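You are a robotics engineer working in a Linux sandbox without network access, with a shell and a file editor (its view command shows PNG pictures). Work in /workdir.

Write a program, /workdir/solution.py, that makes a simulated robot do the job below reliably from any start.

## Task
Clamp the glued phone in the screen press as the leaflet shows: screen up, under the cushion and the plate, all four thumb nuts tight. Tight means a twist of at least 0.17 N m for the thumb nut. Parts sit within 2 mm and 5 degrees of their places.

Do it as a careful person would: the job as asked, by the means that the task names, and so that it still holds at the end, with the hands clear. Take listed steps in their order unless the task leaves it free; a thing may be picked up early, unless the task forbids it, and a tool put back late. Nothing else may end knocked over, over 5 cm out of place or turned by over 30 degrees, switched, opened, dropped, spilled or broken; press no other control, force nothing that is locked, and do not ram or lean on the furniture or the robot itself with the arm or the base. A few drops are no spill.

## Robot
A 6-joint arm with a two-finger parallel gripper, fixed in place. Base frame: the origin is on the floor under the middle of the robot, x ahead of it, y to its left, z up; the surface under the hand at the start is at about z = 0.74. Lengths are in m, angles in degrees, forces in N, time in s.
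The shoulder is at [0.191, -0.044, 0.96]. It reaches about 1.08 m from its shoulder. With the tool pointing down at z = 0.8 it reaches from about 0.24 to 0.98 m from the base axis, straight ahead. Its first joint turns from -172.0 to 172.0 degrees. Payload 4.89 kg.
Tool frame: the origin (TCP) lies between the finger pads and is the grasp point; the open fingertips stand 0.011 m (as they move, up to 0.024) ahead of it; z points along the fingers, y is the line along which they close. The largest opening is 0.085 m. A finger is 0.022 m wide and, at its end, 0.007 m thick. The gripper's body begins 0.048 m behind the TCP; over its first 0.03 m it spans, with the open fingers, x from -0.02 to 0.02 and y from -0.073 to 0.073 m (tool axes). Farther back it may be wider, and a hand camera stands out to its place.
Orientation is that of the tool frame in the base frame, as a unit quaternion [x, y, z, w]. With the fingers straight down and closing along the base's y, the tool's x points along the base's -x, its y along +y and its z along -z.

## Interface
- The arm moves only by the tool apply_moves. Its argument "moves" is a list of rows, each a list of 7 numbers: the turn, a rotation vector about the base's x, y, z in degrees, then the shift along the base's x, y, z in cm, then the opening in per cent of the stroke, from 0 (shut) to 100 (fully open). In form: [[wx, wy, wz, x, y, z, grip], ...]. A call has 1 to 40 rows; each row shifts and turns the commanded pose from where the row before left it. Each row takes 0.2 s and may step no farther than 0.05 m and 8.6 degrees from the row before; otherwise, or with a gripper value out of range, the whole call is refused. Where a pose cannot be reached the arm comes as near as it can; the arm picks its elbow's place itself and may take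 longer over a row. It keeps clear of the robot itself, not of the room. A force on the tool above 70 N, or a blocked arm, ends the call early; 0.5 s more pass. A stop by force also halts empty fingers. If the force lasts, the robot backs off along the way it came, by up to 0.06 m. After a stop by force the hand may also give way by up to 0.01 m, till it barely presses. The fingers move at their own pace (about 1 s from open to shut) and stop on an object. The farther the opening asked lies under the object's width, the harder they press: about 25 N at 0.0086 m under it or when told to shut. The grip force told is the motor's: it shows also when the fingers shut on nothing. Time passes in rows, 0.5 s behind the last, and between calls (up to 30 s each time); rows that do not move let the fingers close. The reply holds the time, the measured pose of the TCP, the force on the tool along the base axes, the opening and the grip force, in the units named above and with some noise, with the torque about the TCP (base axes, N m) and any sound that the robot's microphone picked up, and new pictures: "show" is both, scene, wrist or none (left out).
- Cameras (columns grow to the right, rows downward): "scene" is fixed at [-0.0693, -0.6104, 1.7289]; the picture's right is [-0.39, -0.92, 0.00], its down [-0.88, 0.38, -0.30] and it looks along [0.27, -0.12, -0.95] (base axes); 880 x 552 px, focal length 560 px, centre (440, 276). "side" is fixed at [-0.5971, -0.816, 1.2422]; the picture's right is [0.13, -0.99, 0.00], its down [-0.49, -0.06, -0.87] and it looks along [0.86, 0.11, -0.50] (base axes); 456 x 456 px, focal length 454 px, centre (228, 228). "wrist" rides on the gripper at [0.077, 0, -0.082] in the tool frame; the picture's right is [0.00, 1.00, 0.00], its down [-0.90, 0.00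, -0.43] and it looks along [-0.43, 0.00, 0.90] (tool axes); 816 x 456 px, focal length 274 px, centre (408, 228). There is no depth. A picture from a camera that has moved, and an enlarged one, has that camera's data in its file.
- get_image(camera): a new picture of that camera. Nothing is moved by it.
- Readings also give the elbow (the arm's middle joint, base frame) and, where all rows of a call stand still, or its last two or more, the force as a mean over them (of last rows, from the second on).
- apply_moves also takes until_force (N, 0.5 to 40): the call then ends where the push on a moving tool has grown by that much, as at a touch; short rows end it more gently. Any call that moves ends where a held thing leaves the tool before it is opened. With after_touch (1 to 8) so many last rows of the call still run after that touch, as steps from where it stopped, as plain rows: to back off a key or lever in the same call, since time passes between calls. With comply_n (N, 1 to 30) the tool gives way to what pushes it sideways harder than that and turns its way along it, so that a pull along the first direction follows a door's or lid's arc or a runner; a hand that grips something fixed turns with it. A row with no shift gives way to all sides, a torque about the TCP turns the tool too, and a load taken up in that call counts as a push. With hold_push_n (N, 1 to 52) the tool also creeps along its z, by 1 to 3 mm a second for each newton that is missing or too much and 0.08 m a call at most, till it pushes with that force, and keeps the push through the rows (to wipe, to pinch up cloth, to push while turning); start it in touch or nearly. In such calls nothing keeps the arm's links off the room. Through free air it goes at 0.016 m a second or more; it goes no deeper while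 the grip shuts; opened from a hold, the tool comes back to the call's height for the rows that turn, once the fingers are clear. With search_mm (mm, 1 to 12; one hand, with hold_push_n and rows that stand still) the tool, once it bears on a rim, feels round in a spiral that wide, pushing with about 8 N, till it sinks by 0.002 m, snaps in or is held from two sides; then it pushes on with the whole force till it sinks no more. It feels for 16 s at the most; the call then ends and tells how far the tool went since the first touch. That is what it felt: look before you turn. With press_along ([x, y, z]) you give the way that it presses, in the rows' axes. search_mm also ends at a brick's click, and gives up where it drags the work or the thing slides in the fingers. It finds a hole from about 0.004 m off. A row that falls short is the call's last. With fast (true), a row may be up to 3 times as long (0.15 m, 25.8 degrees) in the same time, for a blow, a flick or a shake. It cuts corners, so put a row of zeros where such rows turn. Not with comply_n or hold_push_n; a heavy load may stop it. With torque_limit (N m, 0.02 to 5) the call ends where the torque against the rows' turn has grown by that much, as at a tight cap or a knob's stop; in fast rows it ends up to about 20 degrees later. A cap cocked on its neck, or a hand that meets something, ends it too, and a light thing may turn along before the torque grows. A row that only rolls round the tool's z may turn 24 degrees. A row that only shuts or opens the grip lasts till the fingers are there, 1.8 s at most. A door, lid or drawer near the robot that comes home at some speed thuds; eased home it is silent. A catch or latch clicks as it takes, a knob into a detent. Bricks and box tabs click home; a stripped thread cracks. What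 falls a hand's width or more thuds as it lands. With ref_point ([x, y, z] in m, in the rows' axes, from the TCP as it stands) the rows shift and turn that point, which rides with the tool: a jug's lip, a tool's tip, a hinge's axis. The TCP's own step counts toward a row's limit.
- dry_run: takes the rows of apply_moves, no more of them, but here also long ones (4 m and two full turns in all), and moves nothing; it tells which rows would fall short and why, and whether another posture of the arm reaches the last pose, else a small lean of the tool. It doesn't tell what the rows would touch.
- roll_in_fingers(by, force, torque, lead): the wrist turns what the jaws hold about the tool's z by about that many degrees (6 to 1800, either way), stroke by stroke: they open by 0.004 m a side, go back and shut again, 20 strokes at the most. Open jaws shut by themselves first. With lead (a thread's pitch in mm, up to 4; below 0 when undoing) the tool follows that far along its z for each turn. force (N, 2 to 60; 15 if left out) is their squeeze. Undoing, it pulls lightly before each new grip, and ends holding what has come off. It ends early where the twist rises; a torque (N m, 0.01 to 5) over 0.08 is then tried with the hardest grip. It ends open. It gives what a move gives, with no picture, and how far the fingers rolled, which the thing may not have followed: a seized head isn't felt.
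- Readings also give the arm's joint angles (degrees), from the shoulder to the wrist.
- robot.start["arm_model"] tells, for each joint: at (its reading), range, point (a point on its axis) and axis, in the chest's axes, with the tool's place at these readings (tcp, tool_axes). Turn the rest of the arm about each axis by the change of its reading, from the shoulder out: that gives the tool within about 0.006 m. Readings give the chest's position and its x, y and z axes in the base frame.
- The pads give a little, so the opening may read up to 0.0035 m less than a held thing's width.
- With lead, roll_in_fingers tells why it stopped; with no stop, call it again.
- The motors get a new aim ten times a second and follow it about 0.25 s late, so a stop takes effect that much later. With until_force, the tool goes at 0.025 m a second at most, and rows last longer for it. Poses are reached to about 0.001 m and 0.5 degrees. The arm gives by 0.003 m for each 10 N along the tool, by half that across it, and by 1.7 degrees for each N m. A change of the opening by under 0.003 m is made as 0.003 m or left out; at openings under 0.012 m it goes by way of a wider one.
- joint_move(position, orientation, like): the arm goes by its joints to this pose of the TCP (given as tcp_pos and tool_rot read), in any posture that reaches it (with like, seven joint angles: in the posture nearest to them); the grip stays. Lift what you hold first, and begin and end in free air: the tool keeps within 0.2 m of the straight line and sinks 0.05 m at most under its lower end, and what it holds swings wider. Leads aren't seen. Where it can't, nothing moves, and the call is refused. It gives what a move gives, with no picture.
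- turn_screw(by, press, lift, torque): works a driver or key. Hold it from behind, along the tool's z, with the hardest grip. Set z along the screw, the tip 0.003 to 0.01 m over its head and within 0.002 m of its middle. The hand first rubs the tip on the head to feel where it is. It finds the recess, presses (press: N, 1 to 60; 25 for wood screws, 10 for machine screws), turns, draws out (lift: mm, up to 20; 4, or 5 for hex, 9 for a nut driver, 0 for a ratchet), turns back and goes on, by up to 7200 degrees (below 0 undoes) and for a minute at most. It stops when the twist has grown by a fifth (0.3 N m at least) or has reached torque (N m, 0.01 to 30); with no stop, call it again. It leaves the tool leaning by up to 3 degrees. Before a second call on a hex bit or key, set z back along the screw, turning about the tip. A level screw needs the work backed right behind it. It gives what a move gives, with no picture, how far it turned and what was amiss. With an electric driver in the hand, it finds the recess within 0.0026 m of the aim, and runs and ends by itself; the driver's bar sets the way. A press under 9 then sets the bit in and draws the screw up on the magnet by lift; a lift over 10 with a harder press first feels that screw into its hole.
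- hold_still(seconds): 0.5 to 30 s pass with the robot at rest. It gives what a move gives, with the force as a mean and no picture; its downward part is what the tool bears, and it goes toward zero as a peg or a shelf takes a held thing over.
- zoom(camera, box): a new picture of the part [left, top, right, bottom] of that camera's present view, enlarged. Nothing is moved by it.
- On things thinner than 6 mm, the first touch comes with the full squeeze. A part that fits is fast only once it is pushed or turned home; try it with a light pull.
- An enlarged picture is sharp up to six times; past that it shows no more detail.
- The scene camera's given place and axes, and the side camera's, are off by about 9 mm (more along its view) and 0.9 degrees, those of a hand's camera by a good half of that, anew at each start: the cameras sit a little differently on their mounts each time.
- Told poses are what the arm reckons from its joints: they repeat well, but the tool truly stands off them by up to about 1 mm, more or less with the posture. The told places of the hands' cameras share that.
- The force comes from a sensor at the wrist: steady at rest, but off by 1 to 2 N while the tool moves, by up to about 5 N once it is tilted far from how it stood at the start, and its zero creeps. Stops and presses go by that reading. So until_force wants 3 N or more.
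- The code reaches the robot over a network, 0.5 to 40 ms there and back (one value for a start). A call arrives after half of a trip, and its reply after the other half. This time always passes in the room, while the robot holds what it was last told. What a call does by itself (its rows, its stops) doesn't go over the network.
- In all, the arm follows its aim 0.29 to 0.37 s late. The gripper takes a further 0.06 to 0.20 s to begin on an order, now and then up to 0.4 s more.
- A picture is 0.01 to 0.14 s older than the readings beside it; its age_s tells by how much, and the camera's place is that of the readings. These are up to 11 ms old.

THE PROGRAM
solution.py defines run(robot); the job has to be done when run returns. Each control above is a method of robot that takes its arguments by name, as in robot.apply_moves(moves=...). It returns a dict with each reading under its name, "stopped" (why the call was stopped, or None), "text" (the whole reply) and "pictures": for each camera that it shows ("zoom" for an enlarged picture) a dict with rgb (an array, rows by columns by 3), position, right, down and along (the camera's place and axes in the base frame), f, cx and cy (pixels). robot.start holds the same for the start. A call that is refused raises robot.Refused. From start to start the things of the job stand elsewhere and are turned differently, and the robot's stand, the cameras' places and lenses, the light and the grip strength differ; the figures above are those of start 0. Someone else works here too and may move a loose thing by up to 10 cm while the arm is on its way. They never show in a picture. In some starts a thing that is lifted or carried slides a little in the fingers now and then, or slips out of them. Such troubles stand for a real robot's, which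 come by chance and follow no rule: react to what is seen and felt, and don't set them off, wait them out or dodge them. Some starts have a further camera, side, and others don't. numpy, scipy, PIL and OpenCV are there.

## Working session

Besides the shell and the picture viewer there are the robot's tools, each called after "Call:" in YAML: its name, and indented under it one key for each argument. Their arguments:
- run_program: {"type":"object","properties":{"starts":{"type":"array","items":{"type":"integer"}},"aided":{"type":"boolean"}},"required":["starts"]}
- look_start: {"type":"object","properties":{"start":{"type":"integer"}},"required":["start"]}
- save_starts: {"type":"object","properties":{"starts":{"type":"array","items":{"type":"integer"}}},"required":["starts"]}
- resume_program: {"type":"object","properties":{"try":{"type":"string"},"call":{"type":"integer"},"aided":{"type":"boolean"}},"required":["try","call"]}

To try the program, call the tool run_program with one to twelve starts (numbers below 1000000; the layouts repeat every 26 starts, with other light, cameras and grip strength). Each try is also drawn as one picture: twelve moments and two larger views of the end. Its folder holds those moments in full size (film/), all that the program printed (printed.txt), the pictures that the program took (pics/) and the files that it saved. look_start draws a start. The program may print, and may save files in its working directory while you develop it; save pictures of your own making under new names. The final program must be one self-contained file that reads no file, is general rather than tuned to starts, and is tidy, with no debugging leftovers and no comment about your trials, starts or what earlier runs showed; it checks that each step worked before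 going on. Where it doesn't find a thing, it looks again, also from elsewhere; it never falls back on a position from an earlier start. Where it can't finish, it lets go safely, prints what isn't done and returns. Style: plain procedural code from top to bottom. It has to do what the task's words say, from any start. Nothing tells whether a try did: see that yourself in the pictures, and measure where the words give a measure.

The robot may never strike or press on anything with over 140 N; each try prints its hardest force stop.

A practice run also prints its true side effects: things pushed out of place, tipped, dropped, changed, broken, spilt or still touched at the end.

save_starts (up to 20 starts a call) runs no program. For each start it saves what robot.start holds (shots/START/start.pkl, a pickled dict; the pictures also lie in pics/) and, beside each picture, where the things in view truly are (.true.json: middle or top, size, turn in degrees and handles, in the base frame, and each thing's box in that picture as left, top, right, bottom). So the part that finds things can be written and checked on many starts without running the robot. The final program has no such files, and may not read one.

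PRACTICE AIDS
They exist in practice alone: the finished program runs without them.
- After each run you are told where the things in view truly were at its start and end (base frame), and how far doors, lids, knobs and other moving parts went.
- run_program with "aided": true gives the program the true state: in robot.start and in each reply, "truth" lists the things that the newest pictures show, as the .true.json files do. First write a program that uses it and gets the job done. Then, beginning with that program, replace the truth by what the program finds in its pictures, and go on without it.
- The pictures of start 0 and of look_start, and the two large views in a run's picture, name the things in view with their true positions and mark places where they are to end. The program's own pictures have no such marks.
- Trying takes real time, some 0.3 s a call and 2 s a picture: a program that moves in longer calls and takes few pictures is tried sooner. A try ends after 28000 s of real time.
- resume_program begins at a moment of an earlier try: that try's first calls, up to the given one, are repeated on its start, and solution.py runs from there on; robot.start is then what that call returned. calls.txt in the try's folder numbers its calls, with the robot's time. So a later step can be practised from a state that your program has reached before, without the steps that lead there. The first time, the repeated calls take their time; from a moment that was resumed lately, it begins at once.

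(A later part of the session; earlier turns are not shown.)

```bash
cd /workdir && sed -n 400,620p src/p4.py
```

```text
    for _ in range(3):
        hover = with_roll(stud_place(index, TRAVEL), -ROLL_LIMIT)
        travel(shifted(hover, -0.07 * hover[1][:, 0]))
        check_held(wrist_picture(corners("nut", held_pose())))
        guess = lying(stud_place(index), 0.0)
        stud, share = fit_around(wrist_picture([stud_place(index, STUD_TOP)]), STUD, guess, ON_STUD, 0.0025)
        if share < 0.5:
            raise Mishap("the press has been moved")
        state["studs"][index] = stud[0]
        if lower_onto(lying(stud[0], yaw_of(hover), NUT_ON_TIP), STUD_TOP) and thread_takes():
            state["heights"][index] = NUT_ON_TIP - PITCH / 2
            return let_go()
    raise Mishap("the nut doesn't go onto its stud")


def roll_rows(angle, step=23.5, lead=0.0):
    """Rows that only roll the tool about its own axis, and follow a thread down it."""
    count = int(abs(angle) / step) + 1
    axis = tool_pose()[1][:, 2]
    return [np.r_[axis, axis * lead / 360] * angle / count] * count


def run_down(index):
    """Spins the nut down its stud, stroke by stroke, till it is just short of the plate."""
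    goal = SEAT["nut"] + 0.0002
    while state["heights"][index] > goal + 0.00003:
        height = state["heights"][index]
        send(roll_rows(-ROLL_LIMIT - joints()[6]))
        go(over_stud(index, height, -ROLL_LIMIT))
        set_opening(GRIP_WIDTH["nut"] - 0.005)
        if not holds("nut"):
            raise Mishap("the nut isn't between the fingers")
        start = joints()[6]
        angle = min(ROLL_LIMIT - start, 360 * (height - goal) / PITCH)
        stopped = send(roll_rows(angle, lead=PITCH), torque_limit=FIRM)
        state["heights"][index] = goal if stopped else height - PITCH * (joints()[6] - start) / 360
        release_nut(index)


def reach_nut(index, roll):
    """Brings the open fingers round the nut on this stud. Tells whether there is one."""
    for again in (False, True):
        if again:
            look_at_press()
        rise()
        state["opening"] = GRIP_WIDTH["nut"] + 0.014
        go(with_roll(stud_place(index, TRAVEL), roll))
        guess = lying(stud_place(index), 0.0, state["heights"][index])
        nut, share = fit_around(wrist_picture(corners("nut", guess)), EDGES["nut"], guess, ON_STUD, 0.004)
        if share > 0.5:
            state["studs"][index] = nut[0]
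            tool = over_stud(index, state["heights"][index], roll)
            go(shifted(tool, 0.02 * UP))
            if feel_towards(tool, 0.003):
                raise Mishap("the fingers met something beside a nut")
            return True
    return False


def put_nut_on(index):
    if state["heights"][index] is not None and not reach_nut(index, -ROLL_LIMIT):
        state["heights"][index] = None
    if state["heights"][index] is None:
        look_at_press()
        ready_press()
        fetch("nut")
        start_nut(index)
    run_down(index)


def reach_flats(index, roll):
    """Like reach_nut, at about this roll, but with the pads facing flats of the nut's rim, where they hold best."""
    if not reach_nut(index, roll + (state["rolls"][index] - roll + FLAT / 2) % FLAT - FLAT / 2):
        raise Mishap("a nut isn't on its stud")


def release_nut(index):
    state["rolls"][index] = joints()[6]
    set_opening(GRIP_WIDTH["nut"] + 0.01)


def grip_nut(index, angle):
    """Grips the nut on this stud with room to turn it by the angle. Gives the torque that was read before."""
    reach_flats(index, np.clip(joints()[6], FLAT / 2 - ROLL_LIMIT, ROLL_LIMIT - FLAT / 2 - angle))
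    unloaded = state["reading"]["torque"][2]
    set_opening(0.0)
    if not holds("nut"):
        raise Mishap("the nut isn't between the fingers")
    return unloaded


def turn_firm(index, angle):
    """Turns a nut by the angle at most. Tells whether it became firm."""
    unloaded = grip_nut(index, angle)
    growth = FIRM - np.clip(state["reading"]["torque"][2] - unloaded, -0.06, 0.06)
    stopped = send(roll_rows(angle, 6.1, PITCH), torque_limit=float(growth))
    release_nut(index)
    return "torque" in (stopped or "")


def turn_further(index):
    """Turns a nut on by one flat while the fingertips press the plate down on both sides of it.
    That eases the nut, so it gets tighter than the pads' friction alone could make it."""
    corner = yaw_of(state["base"]) + bearing(np.sign(STUDS[index]))
    roll = arm_for((stud_place(index, TRAVEL), tool_axes(corner + FLAT / 2)))[1]
    reach_flats(index, (roll + 110) % 180 - 110)
    set_opening(GRIP_WIDTH["nut"] + 0.005)
    if not feel_towards(shifted(tool_pose(), -0.008 * UP), 0.001):
        raise Mishap("the fingertips didn't meet the plate")
    set_opening(0.0)
    send(STILL * 2 + roll_rows(FLAT, 5), hold_push_n=6)
    release_nut(index)


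def twist_held(index):
    """Tries a nut in small steps, and gives the most twist that is read at rest after one, so that no jolt counts."""
    unloaded, twists = grip_nut(index, FLAT), []
    for _ in range(10):
        send(roll_rows(FLAT / 10, lead=PITCH))
        twists.append(state["reading"]["torque"][2] - unloaded)
    release_nut(index)
    return max(twists)


def firm_up():
    """Goes round crosswise, a little at a time, as a nut that gets ahead of the others tilts the plate."""
    angle = FLAT
    for _ in range(14):
        firm = [attempt(turn_firm, index, angle) for index in range(4)]
        if all(firm):
            break
        angle = min(angle + FLAT * any(firm), 9 * FLAT)


def tighten_nuts():
    """Makes all four nuts firm, turns each one flat further and tries whether it holds the twist."""
    for _ in range(4):
        firm_up()
        for index in range(4):
            attempt(turn_further, index)
        if min([attempt(twist_held, index) for index in range(4)]) >= TIGHT:
            return
    raise Mishap("the twist on a nut stays too low")


# -------------------------------------------------------------------- the job

def make_safe():
    """Puts down what the hand holds, or else opens it a little, and lifts it clear."""
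    if state["held"]:
        try:
            put_down()
        except Mishap as trouble:
            print(f"Putting a part down failed: {trouble}.")
    if state["held"]:
        feel_towards(shifted(tool_pose(), -height_of(held_pose()) * UP), 0.002)
        let_go()
    set_opening(min(STROKE, state["reading"]["gripper_width"] + 0.01))
    rise()


def attempt(step, *arguments):
    """Does a step, and does it anew after a mishap; every other time from a fresh look at the press."""
    for tries in range(10):
        try:
            if tries:
                make_safe()
            if tries % 3 == 2:
                state["seen"] = {kind: state["strays"][kind][:1] for kind in SIZE}
            if tries % 2 and step not in (survey, calibrate):
                look_at_press()
            return step(*arguments)
        except (Mishap, state["robot"].Refused) as trouble:
            print(f"Mishap: {trouble}.")
    raise Mishap("it failed ten times")


def begin(robot):
    start = robot.start
    chest = np.array(start["chest position"]), Rotation.from_matrix(np.array(start["chest axes"]).T).as_matrix()
    state.clear()
    state.update(robot=robot, reading=start, chest=chest, hub=chest[0] + chest[1] @ start["arm_model"]["point"][0],
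                 bench=0.74, opening=STROKE, held=None, base=None, done=[], seen={}, boards=[],
                 strays={kind: [] for kind in SIZE}, bumps=[],
                 studs=[None] * 4, heights=[None] * 4, rolls=[0.0] * 4,
                 clutter=np.ones((281, 281), np.float32), mount_error=np.zeros(6), scene_error=np.zeros(3))
    wrist = picture_from(start["pictures"]["wrist"])
    state["lens"] = {key: wrist[key] for key in ("size", "f", "centre")}
    state["mount"] = compose(invert(tool_pose()), wrist["pose"])


def survey():
    scene = scene_picture()
    state["middle"] = scene_middle(scene)
    survey_bench(scene)
    scan_scene(scene, SIZE)
    swing_to(bearing(state["middle"] - state["hub"]) - 18)


def run(robot):
    begin(robot)
    left = ["phone", "cushion", "plate", "nuts put on", "nuts tightened"]
    try:
        attempt(survey)
        attempt(calibrate)
        for kind in ("phone", "cushion", "plate"):
            attempt(put_in, kind)
            left.pop(0)
        for index in range(4):
            attempt(put_nut_on, index)
        left.pop(0)
        tighten_nuts()
        left.pop(0)
    except (Mishap, robot.Refused) as trouble:
        print(f"Giving up: {trouble}.")
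    try:
        make_safe()
        withdraw()
    except (Mishap, robot.Refused) as trouble:
        print(f"The hand couldn't be lifted away: {trouble}.")
    print("Not done: " + ", ".join(left) + "." if left else "The phone is clamped and all four nuts are tight.")
```

```bash
cd /workdir && cat src/p1.py
```

```text
"""Clamp the glued phone in the screen press.

Phone, cushion and plate go into the press in the leaflet's order. The four
thumb nuts are then run down their studs and tightened crosswise.

Lengths are in metres and angles in degrees. A pose is a pair (position, axes);
a part's position is the middle of its underside, its x axis its long side.
"""
import cv2
import numpy as np
from scipy.ndimage import gaussian_filter1d, map_coordinates
from scipy.spatial.transform import Rotation

# ------------------------------------------------------------------ the parts

UP = np.array([0.0, 0.0, 1.0])
STUDS = [(0.0724, 0.0442), (-0.0724, -0.0442), (0.0724, -0.0442), (-0.0724, 0.0442)]
STUD_TOP = 0.053
PITCH = 0.001
FLAT = 30.0                 # a nut's rim has twelve flats
# Half length, half width and height.
SIZE = {"base": (0.09, 0.056, 0.053), "phone": (0.068, 0.0295, 0.010),
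        "cushion": (0.068, 0.0295, 0.009), "plate": (0.086, 0.056, 0.032),
        "nut": (0.0125, 0.0125, 0.015)}
# Height of each part's underside over the bench, once it is in the press.
SEAT = {"phone": 0.0168, "cushion": 0.0268, "plate": 0.0358, "nut": 0.0438}
NUT_ON_TIP = 0.0495
RIM = 0.010                 # from the end of a nut's collar to the middle of its rim
# Width between the pads, and the fingertips' height over the part's underside.
GRIP_WIDTH = {"phone": 0.059, "cushion": 0.058, "plate": 0.018, "nut": 0.025}
GRIP_HEIGHT = {"phone": 0.0012, "cushion": 0.0012, "plate": 0.011, "nut": 0.0035}
# The leaflets stand on boards that lean backwards.
BOARD_LENGTH, BOARD_LEAN = 0.306, 30.0
WALL = 0.17                 # the wall runs at least so far behind the boards' feet

FIRM, TIGHT = 0.15, 0.17    # twists on a nut, in N m

# ------------------------------------------------------------------ the robot

STROKE = 0.0853
UPPER_ARM, FOREARM, WRIST_SIDE, WRIST_LINK, HAND = 0.425, 0.392, 0.134, 0.1, 0.242
ROLL_LIMIT = 160.0          # working range of the last joint
TRAVEL = 0.105              # the TCP's height over the bench between places
TIPPING_LEAN = 60           # how far the fingers lean to take a part that has fallen over
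MAST = (-0.075, -0.174)     # the camera mast on the robot's stand
BESIDE_MAST = -103.0        # below this angle of the first joint the elbow is beside it
TUCKED = [-10.0, 0.0, 100.0, 90.0, 90.0]    # joints 2 to 6 with the hand drawn in and high

state = {}


class Mishap(Exception):
    """A step didn't work."""


# ------------------------------------------------------------------- geometry

def direction(angle):
    return np.array([np.cos(np.radians(angle)), np.sin(np.radians(angle)), 0.0])


def bearing(vector):
    return np.degrees(np.arctan2(vector[1], vector[0]))


def wrap(angle):
    return (angle + 180.0) % 360.0 - 180.0


def turned(vector):
    """The matrix of a rotation vector in degrees."""
    return Rotation.from_rotvec(vector, degrees=True).as_matrix()


def rotation_between(start, end):
    return Rotation.from_matrix(end @ start.T).as_rotvec(degrees=True)


def tipping(start, end):
    """The smallest rotation vector that takes one unit vector to another."""
    axis = np.cross(start, end)
    size = np.linalg.norm(axis)
    return axis / max(size, 1e-9) * np.degrees(np.arctan2(size, start @ end))


def tilt_of(pose):
    return np.degrees(np.arccos(np.clip(pose[1][2, 2], -1, 1)))


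def on_rim(pose):
    return 45 < tilt_of(pose) < 135


def compose(outer, inner):
    return outer[0] + outer[1] @ inner[0], outer[1] @ inner[1]


def invert(pose):
    return -pose[1].T @ pose[0], pose[1].T


def shifted(pose, shift):
    return pose[0] + shift, pose[1]


def nudged(pose, change):
    """The pose moved in its own axes by three lengths and three angles (radians)."""
    return compose(pose, (change[:3], Rotation.from_rotvec(change[3:6]).as_matrix()))


def at_height(point, height):
    return np.array([point[0], point[1], state["bench"] + height])


def lying(point, yaw, height=0.0):
    return at_height(point, height), turned(UP * yaw)


def rim_height(tilt):
    return np.interp(tilt, [0, 90, 180], [RIM, SIZE["nut"][0], SIZE["nut"][2] - RIM])


def tipped(pose, tilt):
    """A nut's pose after it is tipped back from this one: onto its rim at 90, onto its top at 180."""
    axes = pose[1] @ turned([0.0, -tilt, 0.0])
    return pose[0] + rim_height(tilt) * UP - RIM * axes[:, 2], axes


def apart(a, b):
    """Distance seen from above."""
    return np.hypot(a[0] - b[0], a[1] - b[1])


def tool_axes(heading, lean=0.0):
    """Fingers down, the camera's side towards heading; lean tips the fingers that way."""
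    x = direction(heading)
    return np.stack([x, np.cross(-UP, x), -UP], 1) @ turned([0.0, lean, 0.0])


def finger_length(opening):
    """How far the fingertips stand ahead of the TCP."""
    return np.interp(opening, [0.025, 0.0384, 0.0584, 0.0724, STROKE],
                     [0.0241, 0.0228, 0.0197, 0.0158, 0.0109])


def corners(kind, pose):
    x, y, z = SIZE[kind]
    return [pose[0] + pose[1] @ [i * x, j * y, k * z] for i in (-1, 1) for j in (-1, 1) for k in (0, 1)]


def tool_pose():
    return np.array(state["reading"]["tcp_pos"]), Rotation.from_quat(state["reading"]["tool_rot"]).as_matrix()


def joints():
    return np.array(state["reading"]["joint angles"])


def height_of(pose):
    return pose[0][2] - state["bench"]


def lift_of(kind, pose):
    """How far over the bench the part's lowest corner is."""
    return min(corner[2] for corner in corners(kind, pose)) - state["bench"]


def yaw_of(pose):
    return bearing(pose[1][:, 0])


def stud_place(index, height=0.0):
    return compose(state["base"], (np.array([*STUDS[index], height]), np.eye(3)))[0]


# -------------------------------------------------------- reach and clearance

def arm_for(pose):
    """First joint, last joint, stretch (shoulder to wrist) and balls that cover the arm; the last five, the gripper."""
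    position, axes = pose
    hub = state["hub"]
    wrist = position - HAND * axes[:, 2]
    swing = bearing(wrist - hub) - np.degrees(np.arcsin(min(1.0, WRIST_SIDE / apart(wrist, hub))))
    side = direction(swing + 90)
    link = np.cross(axes[:, 2], side)
    link /= np.linalg.norm(link)
    roll = np.degrees(np.arctan2(link @ axes[:, 1], -link @ axes[:, 0]))
    forearm_end = wrist - WRIST_LINK * link - WRIST_SIDE * side
    span = forearm_end - hub
    stretch = np.linalg.norm(span)
    along = min(UPPER_ARM, (stretch ** 2 + UPPER_ARM ** 2 - FOREARM ** 2) / (2 * stretch))
    elbow = hub + (along * span + np.sqrt(UPPER_ARM ** 2 - along ** 2) * np.cross(span, side)) / stretch
    balls = [(wrist, 0.062), (wrist - WRIST_LINK * link, 0.062), (forearm_end, 0.062), (elbow, 0.07)]
    balls += [(forearm_end + share * (elbow - forearm_end), 0.05) for share in (0.15, 0.3, 0.45, 0.6, 0.8)]
    for x, y, z, radius in ((0.077, 0, -0.082, 0.022), (0, 0, -0.16, 0.048), (0, 0, -0.09, 0.055),
                            (0, 0.055, -0.045, 0.022), (0, -0.055, -0.045, 0.022), (0, 0, 0, 0.02)):
        balls.append((position + axes @ [x, y, z], radius))
    return swing, roll, stretch, balls


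def board_distance(points):
    """Distance of points from the nearest leaflet board or the wall; what is under a board counts as in it."""
    nearest = np.full(len(points), 1.0)
    for foot, _, _, facing in state["boards"][:1]:
        nearest = (points - foot) @ facing + WALL
    for foot, along, length, facing in state["boards"]:
        slope = UP * np.cos(np.radians(BOARD_LEAN)) - facing * np.sin(np.radians(BOARD_LEAN))
        normal = facing * np.cos(np.radians(BOARD_LEAN)) + UP * np.sin(np.radians(BOARD_LEAN))
        u, v, w = ((points - foot) @ axis for axis in (along, slope, normal))
        outside = [u - np.clip(u, 0, length), v - np.clip(v, 0, BOARD_LENGTH), np.maximum(w, 0)]
        nearest = np.minimum(nearest, np.linalg.norm(outside, axis=0))
    return nearest


def clearance(pose):
    """The room that the arm and what it holds have from the boards, the wall, the mast and the bench."""
    balls = arm_for(pose)[3]
    low = min(centre[2] - radius for centre, radius in balls[:-5]) - state["bench"] - 0.02
    if state["held"]:
        kind, grip = state["held"]
        balls += [(corner, 0.0) for corner in corners(kind, compose(pose, grip))]
    centres, radii = map(np.array, zip(*balls))
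    return min(low, np.min(np.minimum(board_distance(centres), apart(centres.T, MAST) - 0.007) - radii))


def leeway(pose):
    """The clearance, or what is left of the arm's reach if that is less."""
    return min(clearance(pose), 0.82 - arm_for(pose)[2])


def workable(pose):
    _, roll, stretch, _ = arm_for(pose)
    return abs(roll) < 171 and 0.2 < stretch < 0.808 and clearance(pose) > 0.012


def hand_points(pose, opening):
    """Points on the fingers, their knuckles, the gripper's body and the camera."""
    z, across, along, side = (part.ravel() for part in np.meshgrid(
        np.arange(finger_length(opening), -0.11, -0.008), [0, 0.5, 1], [-1, 0, 1], [-1, 1]))
    x = along * np.interp(z, [-0.08, -0.048, -0.015], [0.045, 0.02, 0.012])
    y = opening / 2 + across * np.interp(z, [-0.05, -0.02, 0.0, 0.024], [0.045, 0.026, 0.016, 0.008])
    camera = np.mgrid[0.06:0.101:0.01, -0.02:0.021:0.01, -0.1:-0.059:0.02].reshape(3, -1).T
    return pose[0] + np.vstack([np.stack([x, side * np.minimum(y, 0.073), z], 1), camera]) @ pose[1].T


def in_press(points):
    """Which points lie in the press as it is now built up, or very near it."""
    x, y, z = np.abs((points - state["base"][0]) @ state["base"][1]).T
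    body, from_stud = (x < 0.094) & (y < 0.06), np.hypot(x - STUDS[0][0], y - STUDS[0][1])
    if "plate" not in state["done"]:
        return body & (z < 0.034) | (from_stud < 0.009) & (z < 0.056)
    return body & (z < 0.045) | ((from_stud < 0.018) | (x < 0.033) & (y < 0.014)) & (z < 0.07)


def above(pose):
    return at_height(pose[0], TRAVEL), pose[1]


def approachable(pose):
    return workable(above(pose)) and workable(pose)


def with_roll(point, roll):
    """The upright tool pose at a point that has the last joint at this angle."""
    return point, tool_axes(arm_for((point, tool_axes(0)))[0] + 180 - roll)


def inward(point):
    """The level direction to where the arm works at ease: half stretched, and away from boards and mast."""
    easy = state["hub"] + 0.55 * direction(max(bearing(state["middle"] - state["hub"]), -70))
    return direction(bearing(easy + sum(0.08 * board[3] for board in state["boards"][:1]) - point))


def drawn_in(point, roll):
    """The upright pose with this roll that is nearest to the point and workable."""
    for back in np.arange(0, 0.4, 0.01):
        pose = with_roll(point + back * inward(point), roll)
        if workable(pose):
            return pose
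    raise Mishap("a place is out of reach")


def effort(pose):
    """A cost for choosing among poses: little roll from here, much room from the boards."""
    roll = abs(arm_for(pose)[1] - joints()[6])
    return roll / 360 + 40 * max(0.0, 0.04 - clearance(pose))


def pose_at(angles):
    """The tool's pose for these joint angles."""
    model, chest = state["robot"].start["arm_model"], state["chest"]
    pose = np.array(model["tcp"]), Rotation.from_matrix(np.array(model["tool_axes"]).T).as_matrix()
    for angle, at, point, axis in reversed(list(zip(angles, model["at"], model["point"], model["axis"]))):
        turn = turned(np.array(axis) * (angle - at))
        pose = compose((point - turn @ point, turn), pose)
    return compose(chest, pose)
```

```bash
cd /workdir && cat src/p2.py
```

```text
# ------------------------------------------------------------------- pictures

def picture_from(data):
    axes = np.stack([data["right"], data["down"], data["along"]], 1).astype(float)
    return {"rgb": data["rgb"].astype(np.float32), "size": np.array(data["rgb"].shape[1::-1]),
            "f": data["f"], "centre": np.array([data["cx"], data["cy"]]),
            "pose": (np.array(data["position"], float), Rotation.from_matrix(axes).as_matrix())}


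def scene_picture():
    picture = picture_from(state["robot"].get_image(camera="scene")["pictures"]["scene"])
    picture["pose"] = shifted(picture["pose"], state["scene_error"])
    picture["arm"] = arm_for(tool_pose())[3]
    return picture


def camera_at(tool):
    """The hand camera as it truly stands with the tool at this pose."""
    return dict(state["lens"], tool=tool, opening=state["reading"]["gripper_width"],
                pose=nudged(compose(tool, state["mount"]), state["mount_error"]))


def wrist_picture(points=None):
    """A picture from the hand, enlarged so that it just holds the points if any are given."""
    if points is None:
        data = state["robot"].get_image(camera="wrist")["pictures"]["wrist"]
    else:
        size = state["lens"]["size"]
        pixels = np.clip(project(camera_at(tool_pose()), np.array(points))[0], 0, size)
        half = size * np.clip(np.max((np.ptp(pixels, axis=0) + 30) / size), 1 / 5, 1) / 2
        middle = np.clip((pixels.min(0) + pixels.max(0)) / 2, half, size - half)
        box = [int(round(value)) for value in (*(middle - half), *(middle + half))]
        data = state["robot"].zoom(camera="wrist", box=box)["pictures"]["zoom"]
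    picture = picture_from(data)
    camera = camera_at(compose(picture["pose"], invert(state["mount"])))
    return dict(picture, tool=camera["tool"], opening=camera["opening"], pose=camera["pose"])


def project(picture, points):
    """Pixel places and depths of points."""
    local = (points - picture["pose"][0]) @ picture["pose"][1]
    depth = np.maximum(local[..., 2], 1e-3)
    return picture["centre"] + picture["f"] * local[..., :2] / depth[..., None], depth


def in_view(picture, points):
    """Which points lie in the picture and are not hidden by the robot or by what it holds."""
    pixels, _ = project(picture, points)
    seen = np.all((pixels > 3) & (pixels < picture["size"] - 3), -1)
    eye = picture["pose"][0]
    rays = points - eye
    for centre, radius in picture.get("arm", []):
        seen &= np.linalg.norm(np.cross(rays, centre - eye), axis=-1) > \
            (radius + 0.025) * np.linalg.norm(rays, axis=-1)
    if "tool" in picture:
        position, axes = picture["tool"]
        start, way = (eye - position) @ axes, rays @ axes
        gap, tip = picture["opening"] / 2, finger_length(picture["opening"])
        for x in (0.011, 0.0, -0.011):
            share = (x - start[0]) / np.minimum(way[..., 0], -1e-6)
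            y, z = np.abs(start[1] + share * way[..., 1]), start[2] + share * way[..., 2]
            outer = gap + np.interp(z, [-0.04, -0.015, 0.008, tip], [0.075, 0.035, 0.016, 0.010])
            finger = (z < tip + 0.002) & (y > gap - 0.0005) & (y < outer)
            seen &= (share > 1) | ~(finger | (z < -0.036))
    if "held" in picture:
        kind, (position, axes) = picture["held"]
        start, way = (eye - position) @ axes, rays @ axes
        for z in (0.0, 0.01):
            spot = start[:2] + way[..., :2] * ((z - start[2]) / way[..., 2:])
            seen &= np.any(np.abs(spot) > np.array(SIZE[kind][:2]) + 0.002, -1)
    return seen


# ----------------------------------------------------- finding parts by colour

def ramp(value, zero, one):
    return np.clip((value - zero) / (one - zero), 0, 1).astype(np.float32)


def colour_layers(picture):
    """How well each pixel fits each material. Colours are taken relative to the green bench."""
    if "layers" not in picture:
        level = np.log(cv2.GaussianBlur(picture["rgb"], (0, 0), 1.0) + 12)
        red, blue, light = level[..., 0] - level[..., 1], level[..., 2] - level[..., 1], level[..., 1]
        bench = (red + blue < -0.2) & (red < -0.05) & (blue < -0.06) & (blue > -0.4) & (light > np.log(50))
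        if not bench.any():
            bench[:] = True
        red, blue, light = (part - np.median(part[bench]) for part in (red, blue, light))

        def near(r, b, full, none):
            return ramp(np.hypot(red - r, blue - b), none, full)

        grey = ramp(red + blue, 0.14, 0.22) * near(0.17, 0.21, 0.25, 0.35)
        white = near(0.2, 0.16, 0.09, 0.13) * ramp(light, -0.25, -0.1)
        glare = near(0.22, -0.2, 0.32, 0.45) * ramp(red, 0.08, 0.14) * ramp(light, 0.15, 0.3) * (1 - 0.25 * white)
        picture["layers"] = {
            "bench": near(0.0, -0.005, 0.06, 0.10) * ramp(light, -1.3, -1.0),
            "glass": np.maximum(near(0.03, 0.125, 0.06, 0.10) * ramp(light, -0.7, -0.5), 0.8 * white),
            "white": white,
            "dark": grey * ramp(light, -0.15, -0.35),
            "blue": near(-0.54, 0.52, 0.3, 0.45),
            "red": near(1.29, -0.03, 0.35, 0.55),
            "orange": near(0.68, -0.72, 0.22, 0.32),
            "brass": np.maximum(near(0.37, -0.62, 0.22, 0.32), glare),
            "yellow": ramp(red - blue, 0.35, 0.7),
            "tinted": ramp(red - blue, 0.04, 0.10) * ramp(red, 0.12, 0.2)}
    return picture["layers"]


def top_view(picture, middle, half, cell, height):
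    """Grid points on a level plane, which of them are seen, and a function that maps a layer on them."""
    steps = np.arange(-half, half + cell / 2, cell)
    x, y = np.meshgrid(middle[0] + steps, middle[1] + steps)
    points = np.stack([x, y, np.full_like(x, state["bench"] + height)], -1)
    pixels = np.clip(project(picture, points)[0] - 0.5, -9, 9999).astype(np.float32)
    eye = picture["pose"][0]
    seen = in_view(picture, points) & (np.hypot(x - eye[0], y - eye[1]) < 1.5 * (eye[2] - points[..., 2]))
    return points, seen, lambda layer: cv2.remap(layer, pixels, None, cv2.INTER_LINEAR) * seen


def may_be_face_down(kind):
    return kind == "phone" and len(state["strays"][kind]) > 0


def pattern_for(kind, layers):
    """A part's look from above: the height to view it at, and bands (layer, inner, outer half size)."""
    def around(own):
        return np.maximum(layers["bench"], 0.62 * (1 - np.maximum(own, layers["white"])))

    if kind == "nut":
        return 0.011, [(layers["brass"], (0.003, 0.003), (0.0115, 0.0115)),
                       (around(np.maximum(layers["brass"], layers["orange"])), (0.017, 0.017), (0.026, 0.026))]
    if kind == "plate":
        return 0.02, [(layers["dark"], (0, 0), (0.028, 0.009)),
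                      (np.maximum(layers["glass"], 0.6 * (1 - layers["dark"])), (0.033, 0.014), (0.07, 0.042))]
    if kind == "base":
        core = layers[("blue", "dark", "orange", "tinted")[min(len(state["done"]), 3)]]
        return 0.02, [(np.minimum(1.2 * core, 1), (0, 0), (0.066, 0.028)),
                      (1 - layers["bench"], (0.074, 0.036), (0.088, 0.054)),
                      (around(layers["dark"]), (0.096, 0.062), (0.11, 0.076))]
    own = layers["dark" if kind == "phone" else "orange"]
    if may_be_face_down(kind):
        own = np.maximum(own, layers["red"])
    return 0.007, [(own, (0, 0), (0.067, 0.0285)), (around(own), (0.071, 0.033), (0.082, 0.044))]


def sightings(picture, kind, middle, half, lift=0.0):
    """Places near middle where the picture shows such a part so far over the bench, as (score, pose)."""
    cell = 0.002 if half < 0.3 else 0.003
    height, bands = pattern_for(kind, colour_layers(picture))
    points, seen, mapped = top_view(picture, middle, half + SIZE[kind][0], cell, height + lift)
    views = [mapped(layer) for layer, _, _ in bands]
    reach = int(np.hypot(*bands[-1][2]) / cell) + 1
    x, y = np.meshgrid(*[np.arange(-reach, reach + 1) * cell] * 2)
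    best, best_yaw = np.zeros(seen.shape, np.float32), np.zeros(seen.shape)
    for yaw in [0] if kind == "nut" else range(0, 180, 5):
        c, s, _ = direction(yaw)
        u, v = (np.hypot(x, y),) * 2 if kind == "nut" else (np.abs(c * x + s * y), np.abs(c * y - s * x))
        score = 1.0
        for view, (_, inner, outer) in zip(views, bands):
            band = (u < outer[0]) & (v < outer[1]) & ((u >= inner[0]) | (v >= inner[1]))
            kernel = (band / band.sum()).astype(np.float32)
            mean, share = (cv2.filter2D(image, -1, kernel, borderType=cv2.BORDER_CONSTANT)
                           for image in (view, seen.astype(np.float32)))
            score = score * mean / np.maximum(share, 0.75)
        best_yaw[score > best] = yaw
        best = np.maximum(best, score)
    found = []
    while best.max() > 0.42 and len(found) < 12:
        peak = np.unravel_index(best.argmax(), best.shape)
        if on_open_bench(points[peak]):
            found.append((best[peak], lying(points[peak], best_yaw[peak], lift)))
        best[apart(points.transpose(2, 0, 1), points[peak]) < 1.5 * SIZE[kind][0]] = 0
    return found


def match_on_rim(picture, guess):
    """The pose of a nut that stands on its rim near the guess, and how well its outline agrees, from 0 to 1."""
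    cell, eye, middle = 0.0004, picture["pose"][0], guess[0] + RIM * guess[1][:, 2]
    points, _, mapped = top_view(picture, middle, 0.03, cell, middle[2] - state["bench"])
    yellow, results = mapped(colour_layers(picture)["yellow"]), []
    for heading in range(0, 360, 4):
        pose, drawn = tipped(lying(middle, heading, lift_of("nut", guess)), 90), np.zeros_like(yellow)
        for radius, ends in ((0.0123, (0.0053, 0.0147)), (0.0075, (0.0, 0.005))):
            ring = np.array([radius * direction(angle) + z * UP for angle in range(0, 360, 15) for z in ends])
            rays = pose[0] + ring @ pose[1].T - eye
            cells = (eye + rays * (middle[2] - eye[2]) / rays[:, 2:] - points[0, 0])[:, :2] / cell
            cv2.fillConvexPoly(drawn, cv2.convexHull(np.round(cells).astype(np.int32)), 1.0)
        errors = cv2.matchTemplate(yellow, drawn[25:-25, 25:-25], cv2.TM_SQDIFF) / drawn.sum()
        row, column = np.unravel_index(errors.argmin(), errors.shape)
        results.append((shifted(pose, cell * np.array([column - 25, row - 25, 0])), 1 - 3 * errors.min()))
    return max(results, key=lambda result: result[1])


def top_pixels(picture, kind, pose):
    """Rows and columns of pixels that show a part's top at this pose; of the plate, its handle's."""
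    halves = np.abs(HANDLE[:, :2]).max(0) if kind == "plate" else SIZE[kind][:2]
    x, y = np.meshgrid(*[np.linspace(-0.85, 0.85, 20) * half for half in halves])
    points = pose[0] + np.stack([x, y, np.full_like(x, SIZE[kind][2])], -1) @ pose[1].T
    return project(picture, points[in_view(picture, points)])[0].astype(int).T[::-1]


def has_own_colour(picture, kind, pose):
    """Whether the picture shows a part's top at this pose: a plain orange cushion, a blank screen or a dark handle."""
    rows, columns = top_pixels(picture, kind, pose)
    blue, bench, yellow = (colour_layers(picture)[name][rows, columns].sum() for name in ("blue", "bench", "yellow"))
    return yellow > 0.8 * len(rows) if kind == "cushion" else blue + bench + yellow < 0.08 * len(rows)


def is_face_down(picture, kind, pose):
    """Whether the picture shows the phone's red back at this pose."""
    rows, columns = top_pixels(picture, kind, pose)
    return may_be_face_down(kind) and colour_layers(picture)["red"][rows, columns].sum() > 0.6 * len(rows)


def on_open_bench(point):
    """Within the bench's outline and not where a leaflet's drawings appear."""
    for foot, along, length, facing in state["boards"]:
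        behind, offset = (foot - point) @ facing, (point - foot) @ along
        if behind > 0.005 and -0.3 * behind < offset < length + 0.3 * behind:
            return False
    return cv2.pointPolygonTest(state["outline"], (float(point[0]), float(point[1])), False) > 0


def scene_middle(picture):
    eye, axes = picture["pose"]
    return eye + axes[:, 2] * (state["bench"] - eye[2]) / axes[2, 2]


def longest_run(points, cell):
    """The longest unbroken straight run among the points: their indices in order, and its direction."""
    run, way = [], None
    for angle in range(180):
        along, across = points @ direction(angle), points @ direction(angle + 90)
        counts, levels = np.histogram(across, np.arange(across.min(), across.max() + 3 * cell, cell))
        line = np.flatnonzero(np.abs(across - levels[np.argmax(counts[1:] + counts[:-1]) + 1]) < 1.3 * cell)
        line = line[np.argsort(along[line])]
        piece = max(np.split(line, np.flatnonzero(np.diff(along[line]) > 0.06) + 1), key=len)
        if len(piece) > len(run):
            run, way = piece, direction(angle)
    return run, way


def survey_bench(picture):
    """Notes the bench's outline and the foot lines of the leaflet boards that face the work."""
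    cell, middle, layers = 0.004, scene_middle(picture), colour_layers(picture)
    points, seen, mapped = top_view(picture, middle, 0.8, cell, 0.0)
    bench = cv2.morphologyEx((mapped(layers["bench"]) > 0.5).astype(np.uint8), cv2.MORPH_OPEN, np.ones((5, 5)))
    _, labels, stats, _ = cv2.connectedComponentsWithStats(bench)
    bench = (stats[labels, cv2.CC_STAT_AREA] * cell ** 2 > 0.02) & (bench > 0)
    if not bench.any():
        raise Mishap("the scene camera doesn't show the bench")
    state["outline"] = cv2.convexHull(points[bench][:, :2].astype(np.float32))
    white = cv2.morphologyEx((mapped(layers["white"]) > 0.5).astype(np.uint8), cv2.MORPH_CLOSE, np.ones((5, 5)))
    border = (white > cv2.erode(white, np.ones((3, 3)))) & (cv2.dilate(bench.astype(np.uint8), np.ones((9, 9))) > 0)
    left, boards = points[border], []
    while len(left) > 25:
        run, along = longest_run(left, cell)
        if len(run) < 22:
            break
        foot, facing = left[run[0]], np.cross(UP, along)
        length = (left[run[-1]] - foot) @ along
        foot = foot + facing * np.mean((left[run] - foot) @ facing)
        u, v = np.meshgrid(np.linspace(0.1, 0.9, 20) * length, np.linspace(0.01, 0.16, 16))

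        def behind(image, way):
            cells = (foot + u[..., None] * along - v[..., None] * way - points[0, 0]) / cell
            return map_coordinates(image.astype(float), [cells[..., 1], cells[..., 0]], order=0).sum()

        if behind(bench, facing) > behind(bench, -facing):
            facing = -facing
        in_line = not boards or (facing @ boards[0][3] > 0.85 and (foot - boards[0][0]) @ boards[0][3] < 0.17)
        if in_line and behind(white, facing) > 0.3 * behind(seen, facing):
            boards.append((foot - 0.01 * along, along, length + 0.02, facing))
        left = np.delete(left, run, 0)
    state["boards"] = boards


def note_clutter(picture):
    """Updates the map of what covers the bench."""
    _, seen, mapped = top_view(picture, state["middle"], 0.7, 0.005, 0.0)
    state["clutter"][seen] = mapped(1 - colour_layers(picture)["bench"])[seen]


def clutter_at(points):
    cells = (np.asarray(points)[..., :2] - state["middle"][:2] + 0.7) / 0.005
    return ramp(map_coordinates(state["clutter"], [cells[..., 1], cells[..., 0]], order=1, cval=1.0), 0.4, 0.8)


# ------------------------------------------------------ fitting parts by edges

# Weights on red, green and blue, and on their logarithms, whose differences shadows don't change.
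DARK, GREY, BLACK = (0, -1, 0, 0, 0, 0), (0, 0, 0, 1, -2, 1), (0, -0.3, 0, 0.5, -1.2, 0.5)
BLUE, NOT_BLUE = (-0.7, 0, 0.7, 0, 0, 0), (0.3, -0.3, -0.7, 0, 0, 0)
BRASS, NOT_BRASS = (0.88, 0, -0.45, 0, 0, 0), (-0.88, 0, 0.45, 0, 0, 0)
YELLOW = (0.3, 0, -0.15, 0.35, 0.35, -0.7)
ORANGE, GLASS, STEEL = (0.7, -0.35, -0.35, 0, 0, 0), (0, -0.5, 1.3, 0, 0, 0), (1, 0, -0.3, 0, 0, 0)


def rim(half_x, half_y, radius, low, top, colour, keep=None, gap=0.003):
    """Samples round a rounded block, one a row: x, y, outward normal, low and top height, and
    the colour weights that fall on leaving the block. A low of nan leaves out the near side."""
    rows = []
    for quarter in range(4):
        out, along = direction(90 * quarter)[:2], direction(90 * quarter + 90)[:2]
        depth, length = (half_x, half_y) if quarter % 2 == 0 else (half_y, half_x)
        for offset in np.arange(-(length - radius) + gap / 2, length - radius, gap):
            rows.append([*(depth * out + offset * along), *out])
        count = int(np.pi / 2 * radius / gap)
        for angle in (np.arange(count) + 0.5) * 90 / max(count, 1):
            normal = direction(90 * quarter + angle)[:2]
            rows.append([*((depth - radius) * out + (length - radius) * along + radius * normal), *normal])
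    return np.array([[*row, low, top, *colour] for row in rows if keep is None or keep(*row[:2])])


SLAB = rim(0.0897, 0.0557, 0.006, 0.0113, 0.0131, GREY)
HANDLE = rim(0.0279, 0.0089, 0.004, 0.008, 0.0313, DARK, gap=0.002)
BORE = rim(0.00315, 0.00315, 0.00315, 0.015, 0.015, NOT_BRASS, gap=0.0008)
EDGES = {
    "base": np.vstack([SLAB, rim(0.0741, 0.0351, 0.002, 0.016, 0.017, BLUE,
                                 keep=lambda x, y: abs(x) < 0.04 or abs(y) < 0.007)]),
    "phone": rim(0.0677, 0.029, 0.006, 0.001, 0.0095, BLACK),
    "cushion": rim(0.0678, 0.0293, 0.006, 0.0005, 0.0088, ORANGE),
    "plate": np.vstack([HANDLE, rim(0.0859, 0.0557, 0.001, np.nan, 0.008, GLASS, gap=0.004)]),
    "nut": np.vstack([BORE, rim(0.01175, 0.01175, 0.01175, np.nan, 0.0147, BRASS, gap=0.0015)])}
# The outline of a loose nut that stands upright, and of one that lies on its top.
LOOSE_NUT = [np.vstack([BORE, rim(0.0122, 0.0122, 0.0122, low, low + 0.009, YELLOW, gap=0.0015)])
             for low in (0.0055, 0.0005)]
STUD = rim(0.003, 0.003, 0.003, STUD_TOP - 0.002, STUD_TOP - 0.002, STEEL, gap=0.0008)
# The parts as they show in the press, and the press as it shows with 0 to 3 parts in it.
SEATED = dict(EDGES, phone=rim(0.0677, 0.029, 0.006, 0.001, 0.0095, NOT_BLUE))
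PRESS = [EDGES["base"], SLAB, SLAB, EDGES["plate"] + SEAT["plate"] * np.isin(range(12), (4, 5))]

# How far a fit may stray along and about the part's axes (metres and radians).
ON_BENCH = np.array([0.02, 0.02, 1e-5, 1e-5, 1e-5, 0.2])
LEVEL = np.array([0.02, 0.02, 0.02, 1e-5, 1e-5, 0.2])
ANYWHERE = np.array([0.02, 0.02, 0.02, 0.15, 0.15, 0.2])
IN_HAND = np.array([0.006, 0.001, 0.002, 0.01, 0.1, 0.02])
NUT_IN_HAND = np.array([0.006, 0.001, 0.002, 0.003, 0.006, 1e-5])
NEAR_SEAT = np.array([0.005, 0.005, 0.003, 0.02, 0.02, 0.1])
ON_STUD = np.array([0.01, 0.01, 0.0003, 1e-5, 1e-5, 1e-5])


def mark_edges(picture, edges, pose, reach):
    """Looks across each visible edge sample, up to reach, for the step in colour.
    Gives the samples (part's axes), the pixels found, the way across, which were found
    and which lie on the part's ends."""
    eye = compose(invert(pose), picture["pose"])[0]
    near_side = np.sum((eye[:2] - edges[:, :2]) * edges[:, 2:4], 1) > 0
    samples = np.column_stack([edges[:, :2], np.where(near_side, edges[:, 4], edges[:, 5])])
    use = np.isfinite(samples[:, 2])
    use[use] = in_view(picture, pose[0] + samples[use] @ pose[1].T)
    edges, samples = edges[use], samples[use]
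    ends = np.abs(edges[:, 2]) > np.abs(edges[:, 3])
    if len(samples) < 6:
        return samples, samples[:, :2], samples[:, :2], np.zeros_like(ends), ends
    points = pose[0] + samples @ pose[1].T
    pixels, depth = project(picture, points)
    along = project(picture, points + 1e-4 * (edges[:, [3, 2]] * [-1, 1]) @ pose[1][:, :2].T)[0] - pixels
    along /= np.linalg.norm(along, axis=1, keepdims=True)
    across = along[:, ::-1] * [-1, 1]
    span = np.clip(reach * picture["f"] / depth, 1.5, 80)
    steps = np.arange(-np.ceil(span.max()) - 4, np.ceil(span.max()) + 4.1, 0.5)
    grid = pixels[:, None, None] + steps[None, :, None, None] * across[:, None, None] + \
        np.arange(-3, 4)[None, None, :, None] * along[:, None, None]
    colours = cv2.remap(picture["rgb"], (grid.reshape(len(grid), -1, 2) - 0.5).astype(np.float32), None,
                        cv2.INTER_LINEAR, borderMode=cv2.BORDER_REPLICATE)
    colours = colours.reshape(*grid.shape[:3], 3).mean(2)
    profile = np.einsum("nsc,nc->ns", np.dstack([colours, 100 * np.log(colours + 12)]), edges[:, 6:])
    fall = -2 * gaussian_filter1d(profile, 2.0, axis=1, order=1)
    peaks = (fall >= np.roll(fall, 1, 1)) & (fall > np.roll(fall, -1, 1)) & (np.abs(steps) <= span[:, None])
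    rating = np.where(peaks & (fall > 1.8), np.sqrt(np.abs(fall)) * (1 - 0.5 * (steps / span[:, None]) ** 2), 0)
    rows, best = np.arange(len(rating)), np.clip(rating.argmax(1), 1, len(steps) - 2)
    before, top, after = (fall[rows, best + k] for k in (-1, 0, 1))
    offset = steps[best] + 0.25 * np.clip((after - before) / np.maximum(2 * top - before - after, 1e-6), -1, 1)
    return samples, pixels + offset[:, None] * across, across, rating.max(1) > 0, ends


def edge_misfit(picture, pose, marks):
    """How far, in metres, each edge that was found lies from where the pose puts it."""
    samples, pixels, across, found, _ = marks
    expected, depth = project(picture, pose[0] + samples[found] @ pose[1].T)
    return np.sum((expected - pixels[found]) * across[found], 1) * depth / picture["f"]


def solve(misfit, values, slack, scale, trust=30):
    """Robust least squares. The values keep near zero within slack; the misfits count as trust readings."""
    for _ in range(5):
        errors = misfit(values)
        slopes = np.stack([(misfit(values + 1e-6 * unit) - errors) / 1e-6 for unit in np.eye(len(values))], 1)
        weights = trust / max(len(errors), 1) / 0.0003 ** 2 / (1 + (errors / scale) ** 2) ** 2
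        values = values - np.linalg.solve(slopes.T * weights @ slopes + np.diag(slack ** -2),
                                          slopes.T * weights @ errors + values / slack ** 2)
    return values


def fit(picture, edges, guess, slack, reach):
    """Fits the edges to the picture from a guess that is right to within reach.
    Gives the pose and the share of the visible edges that agree with it; ends count as much as sides."""
    change = np.zeros(6)
    while True:
        marks = mark_edges(picture, edges, nudged(guess, change), reach)
        if marks[3].sum() < 6:
            return guess, 0.0
        change = solve(lambda values: edge_misfit(picture, nudged(guess, values), marks), change, slack, reach / 2)
        if reach < 0.001:
            break
        reach *= 0.6
    pose = nudged(guess, change)
    grain = np.linalg.norm(pose[0] - picture["pose"][0]) / picture["f"]
    agree, ends = marks[3].copy(), marks[4]
    agree[marks[3]] = np.abs(edge_misfit(picture, pose, marks)) < 0.0003 + 0.4 * grain
    return pose, np.sqrt(np.prod([agree[group].sum() / max(group.sum(), 6) for group in (ends, ~ends)]))


def fit_around(picture, edges, guess, slack, reach):
    """Like fit, but as long as little agrees it also starts from places round the guess."""
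    best = fit(picture, edges, guess, slack, reach)
    for angle in (0, 180, 90, 270, 45, 225, 135, 315):
        if best[1] < 0.75:
            other = fit(picture, edges, shifted(guess, 1.5 * reach * direction(yaw_of(guess) + angle)), slack, reach)
            best = other if other[1] > best[1] + 0.05 else best
    return best
```

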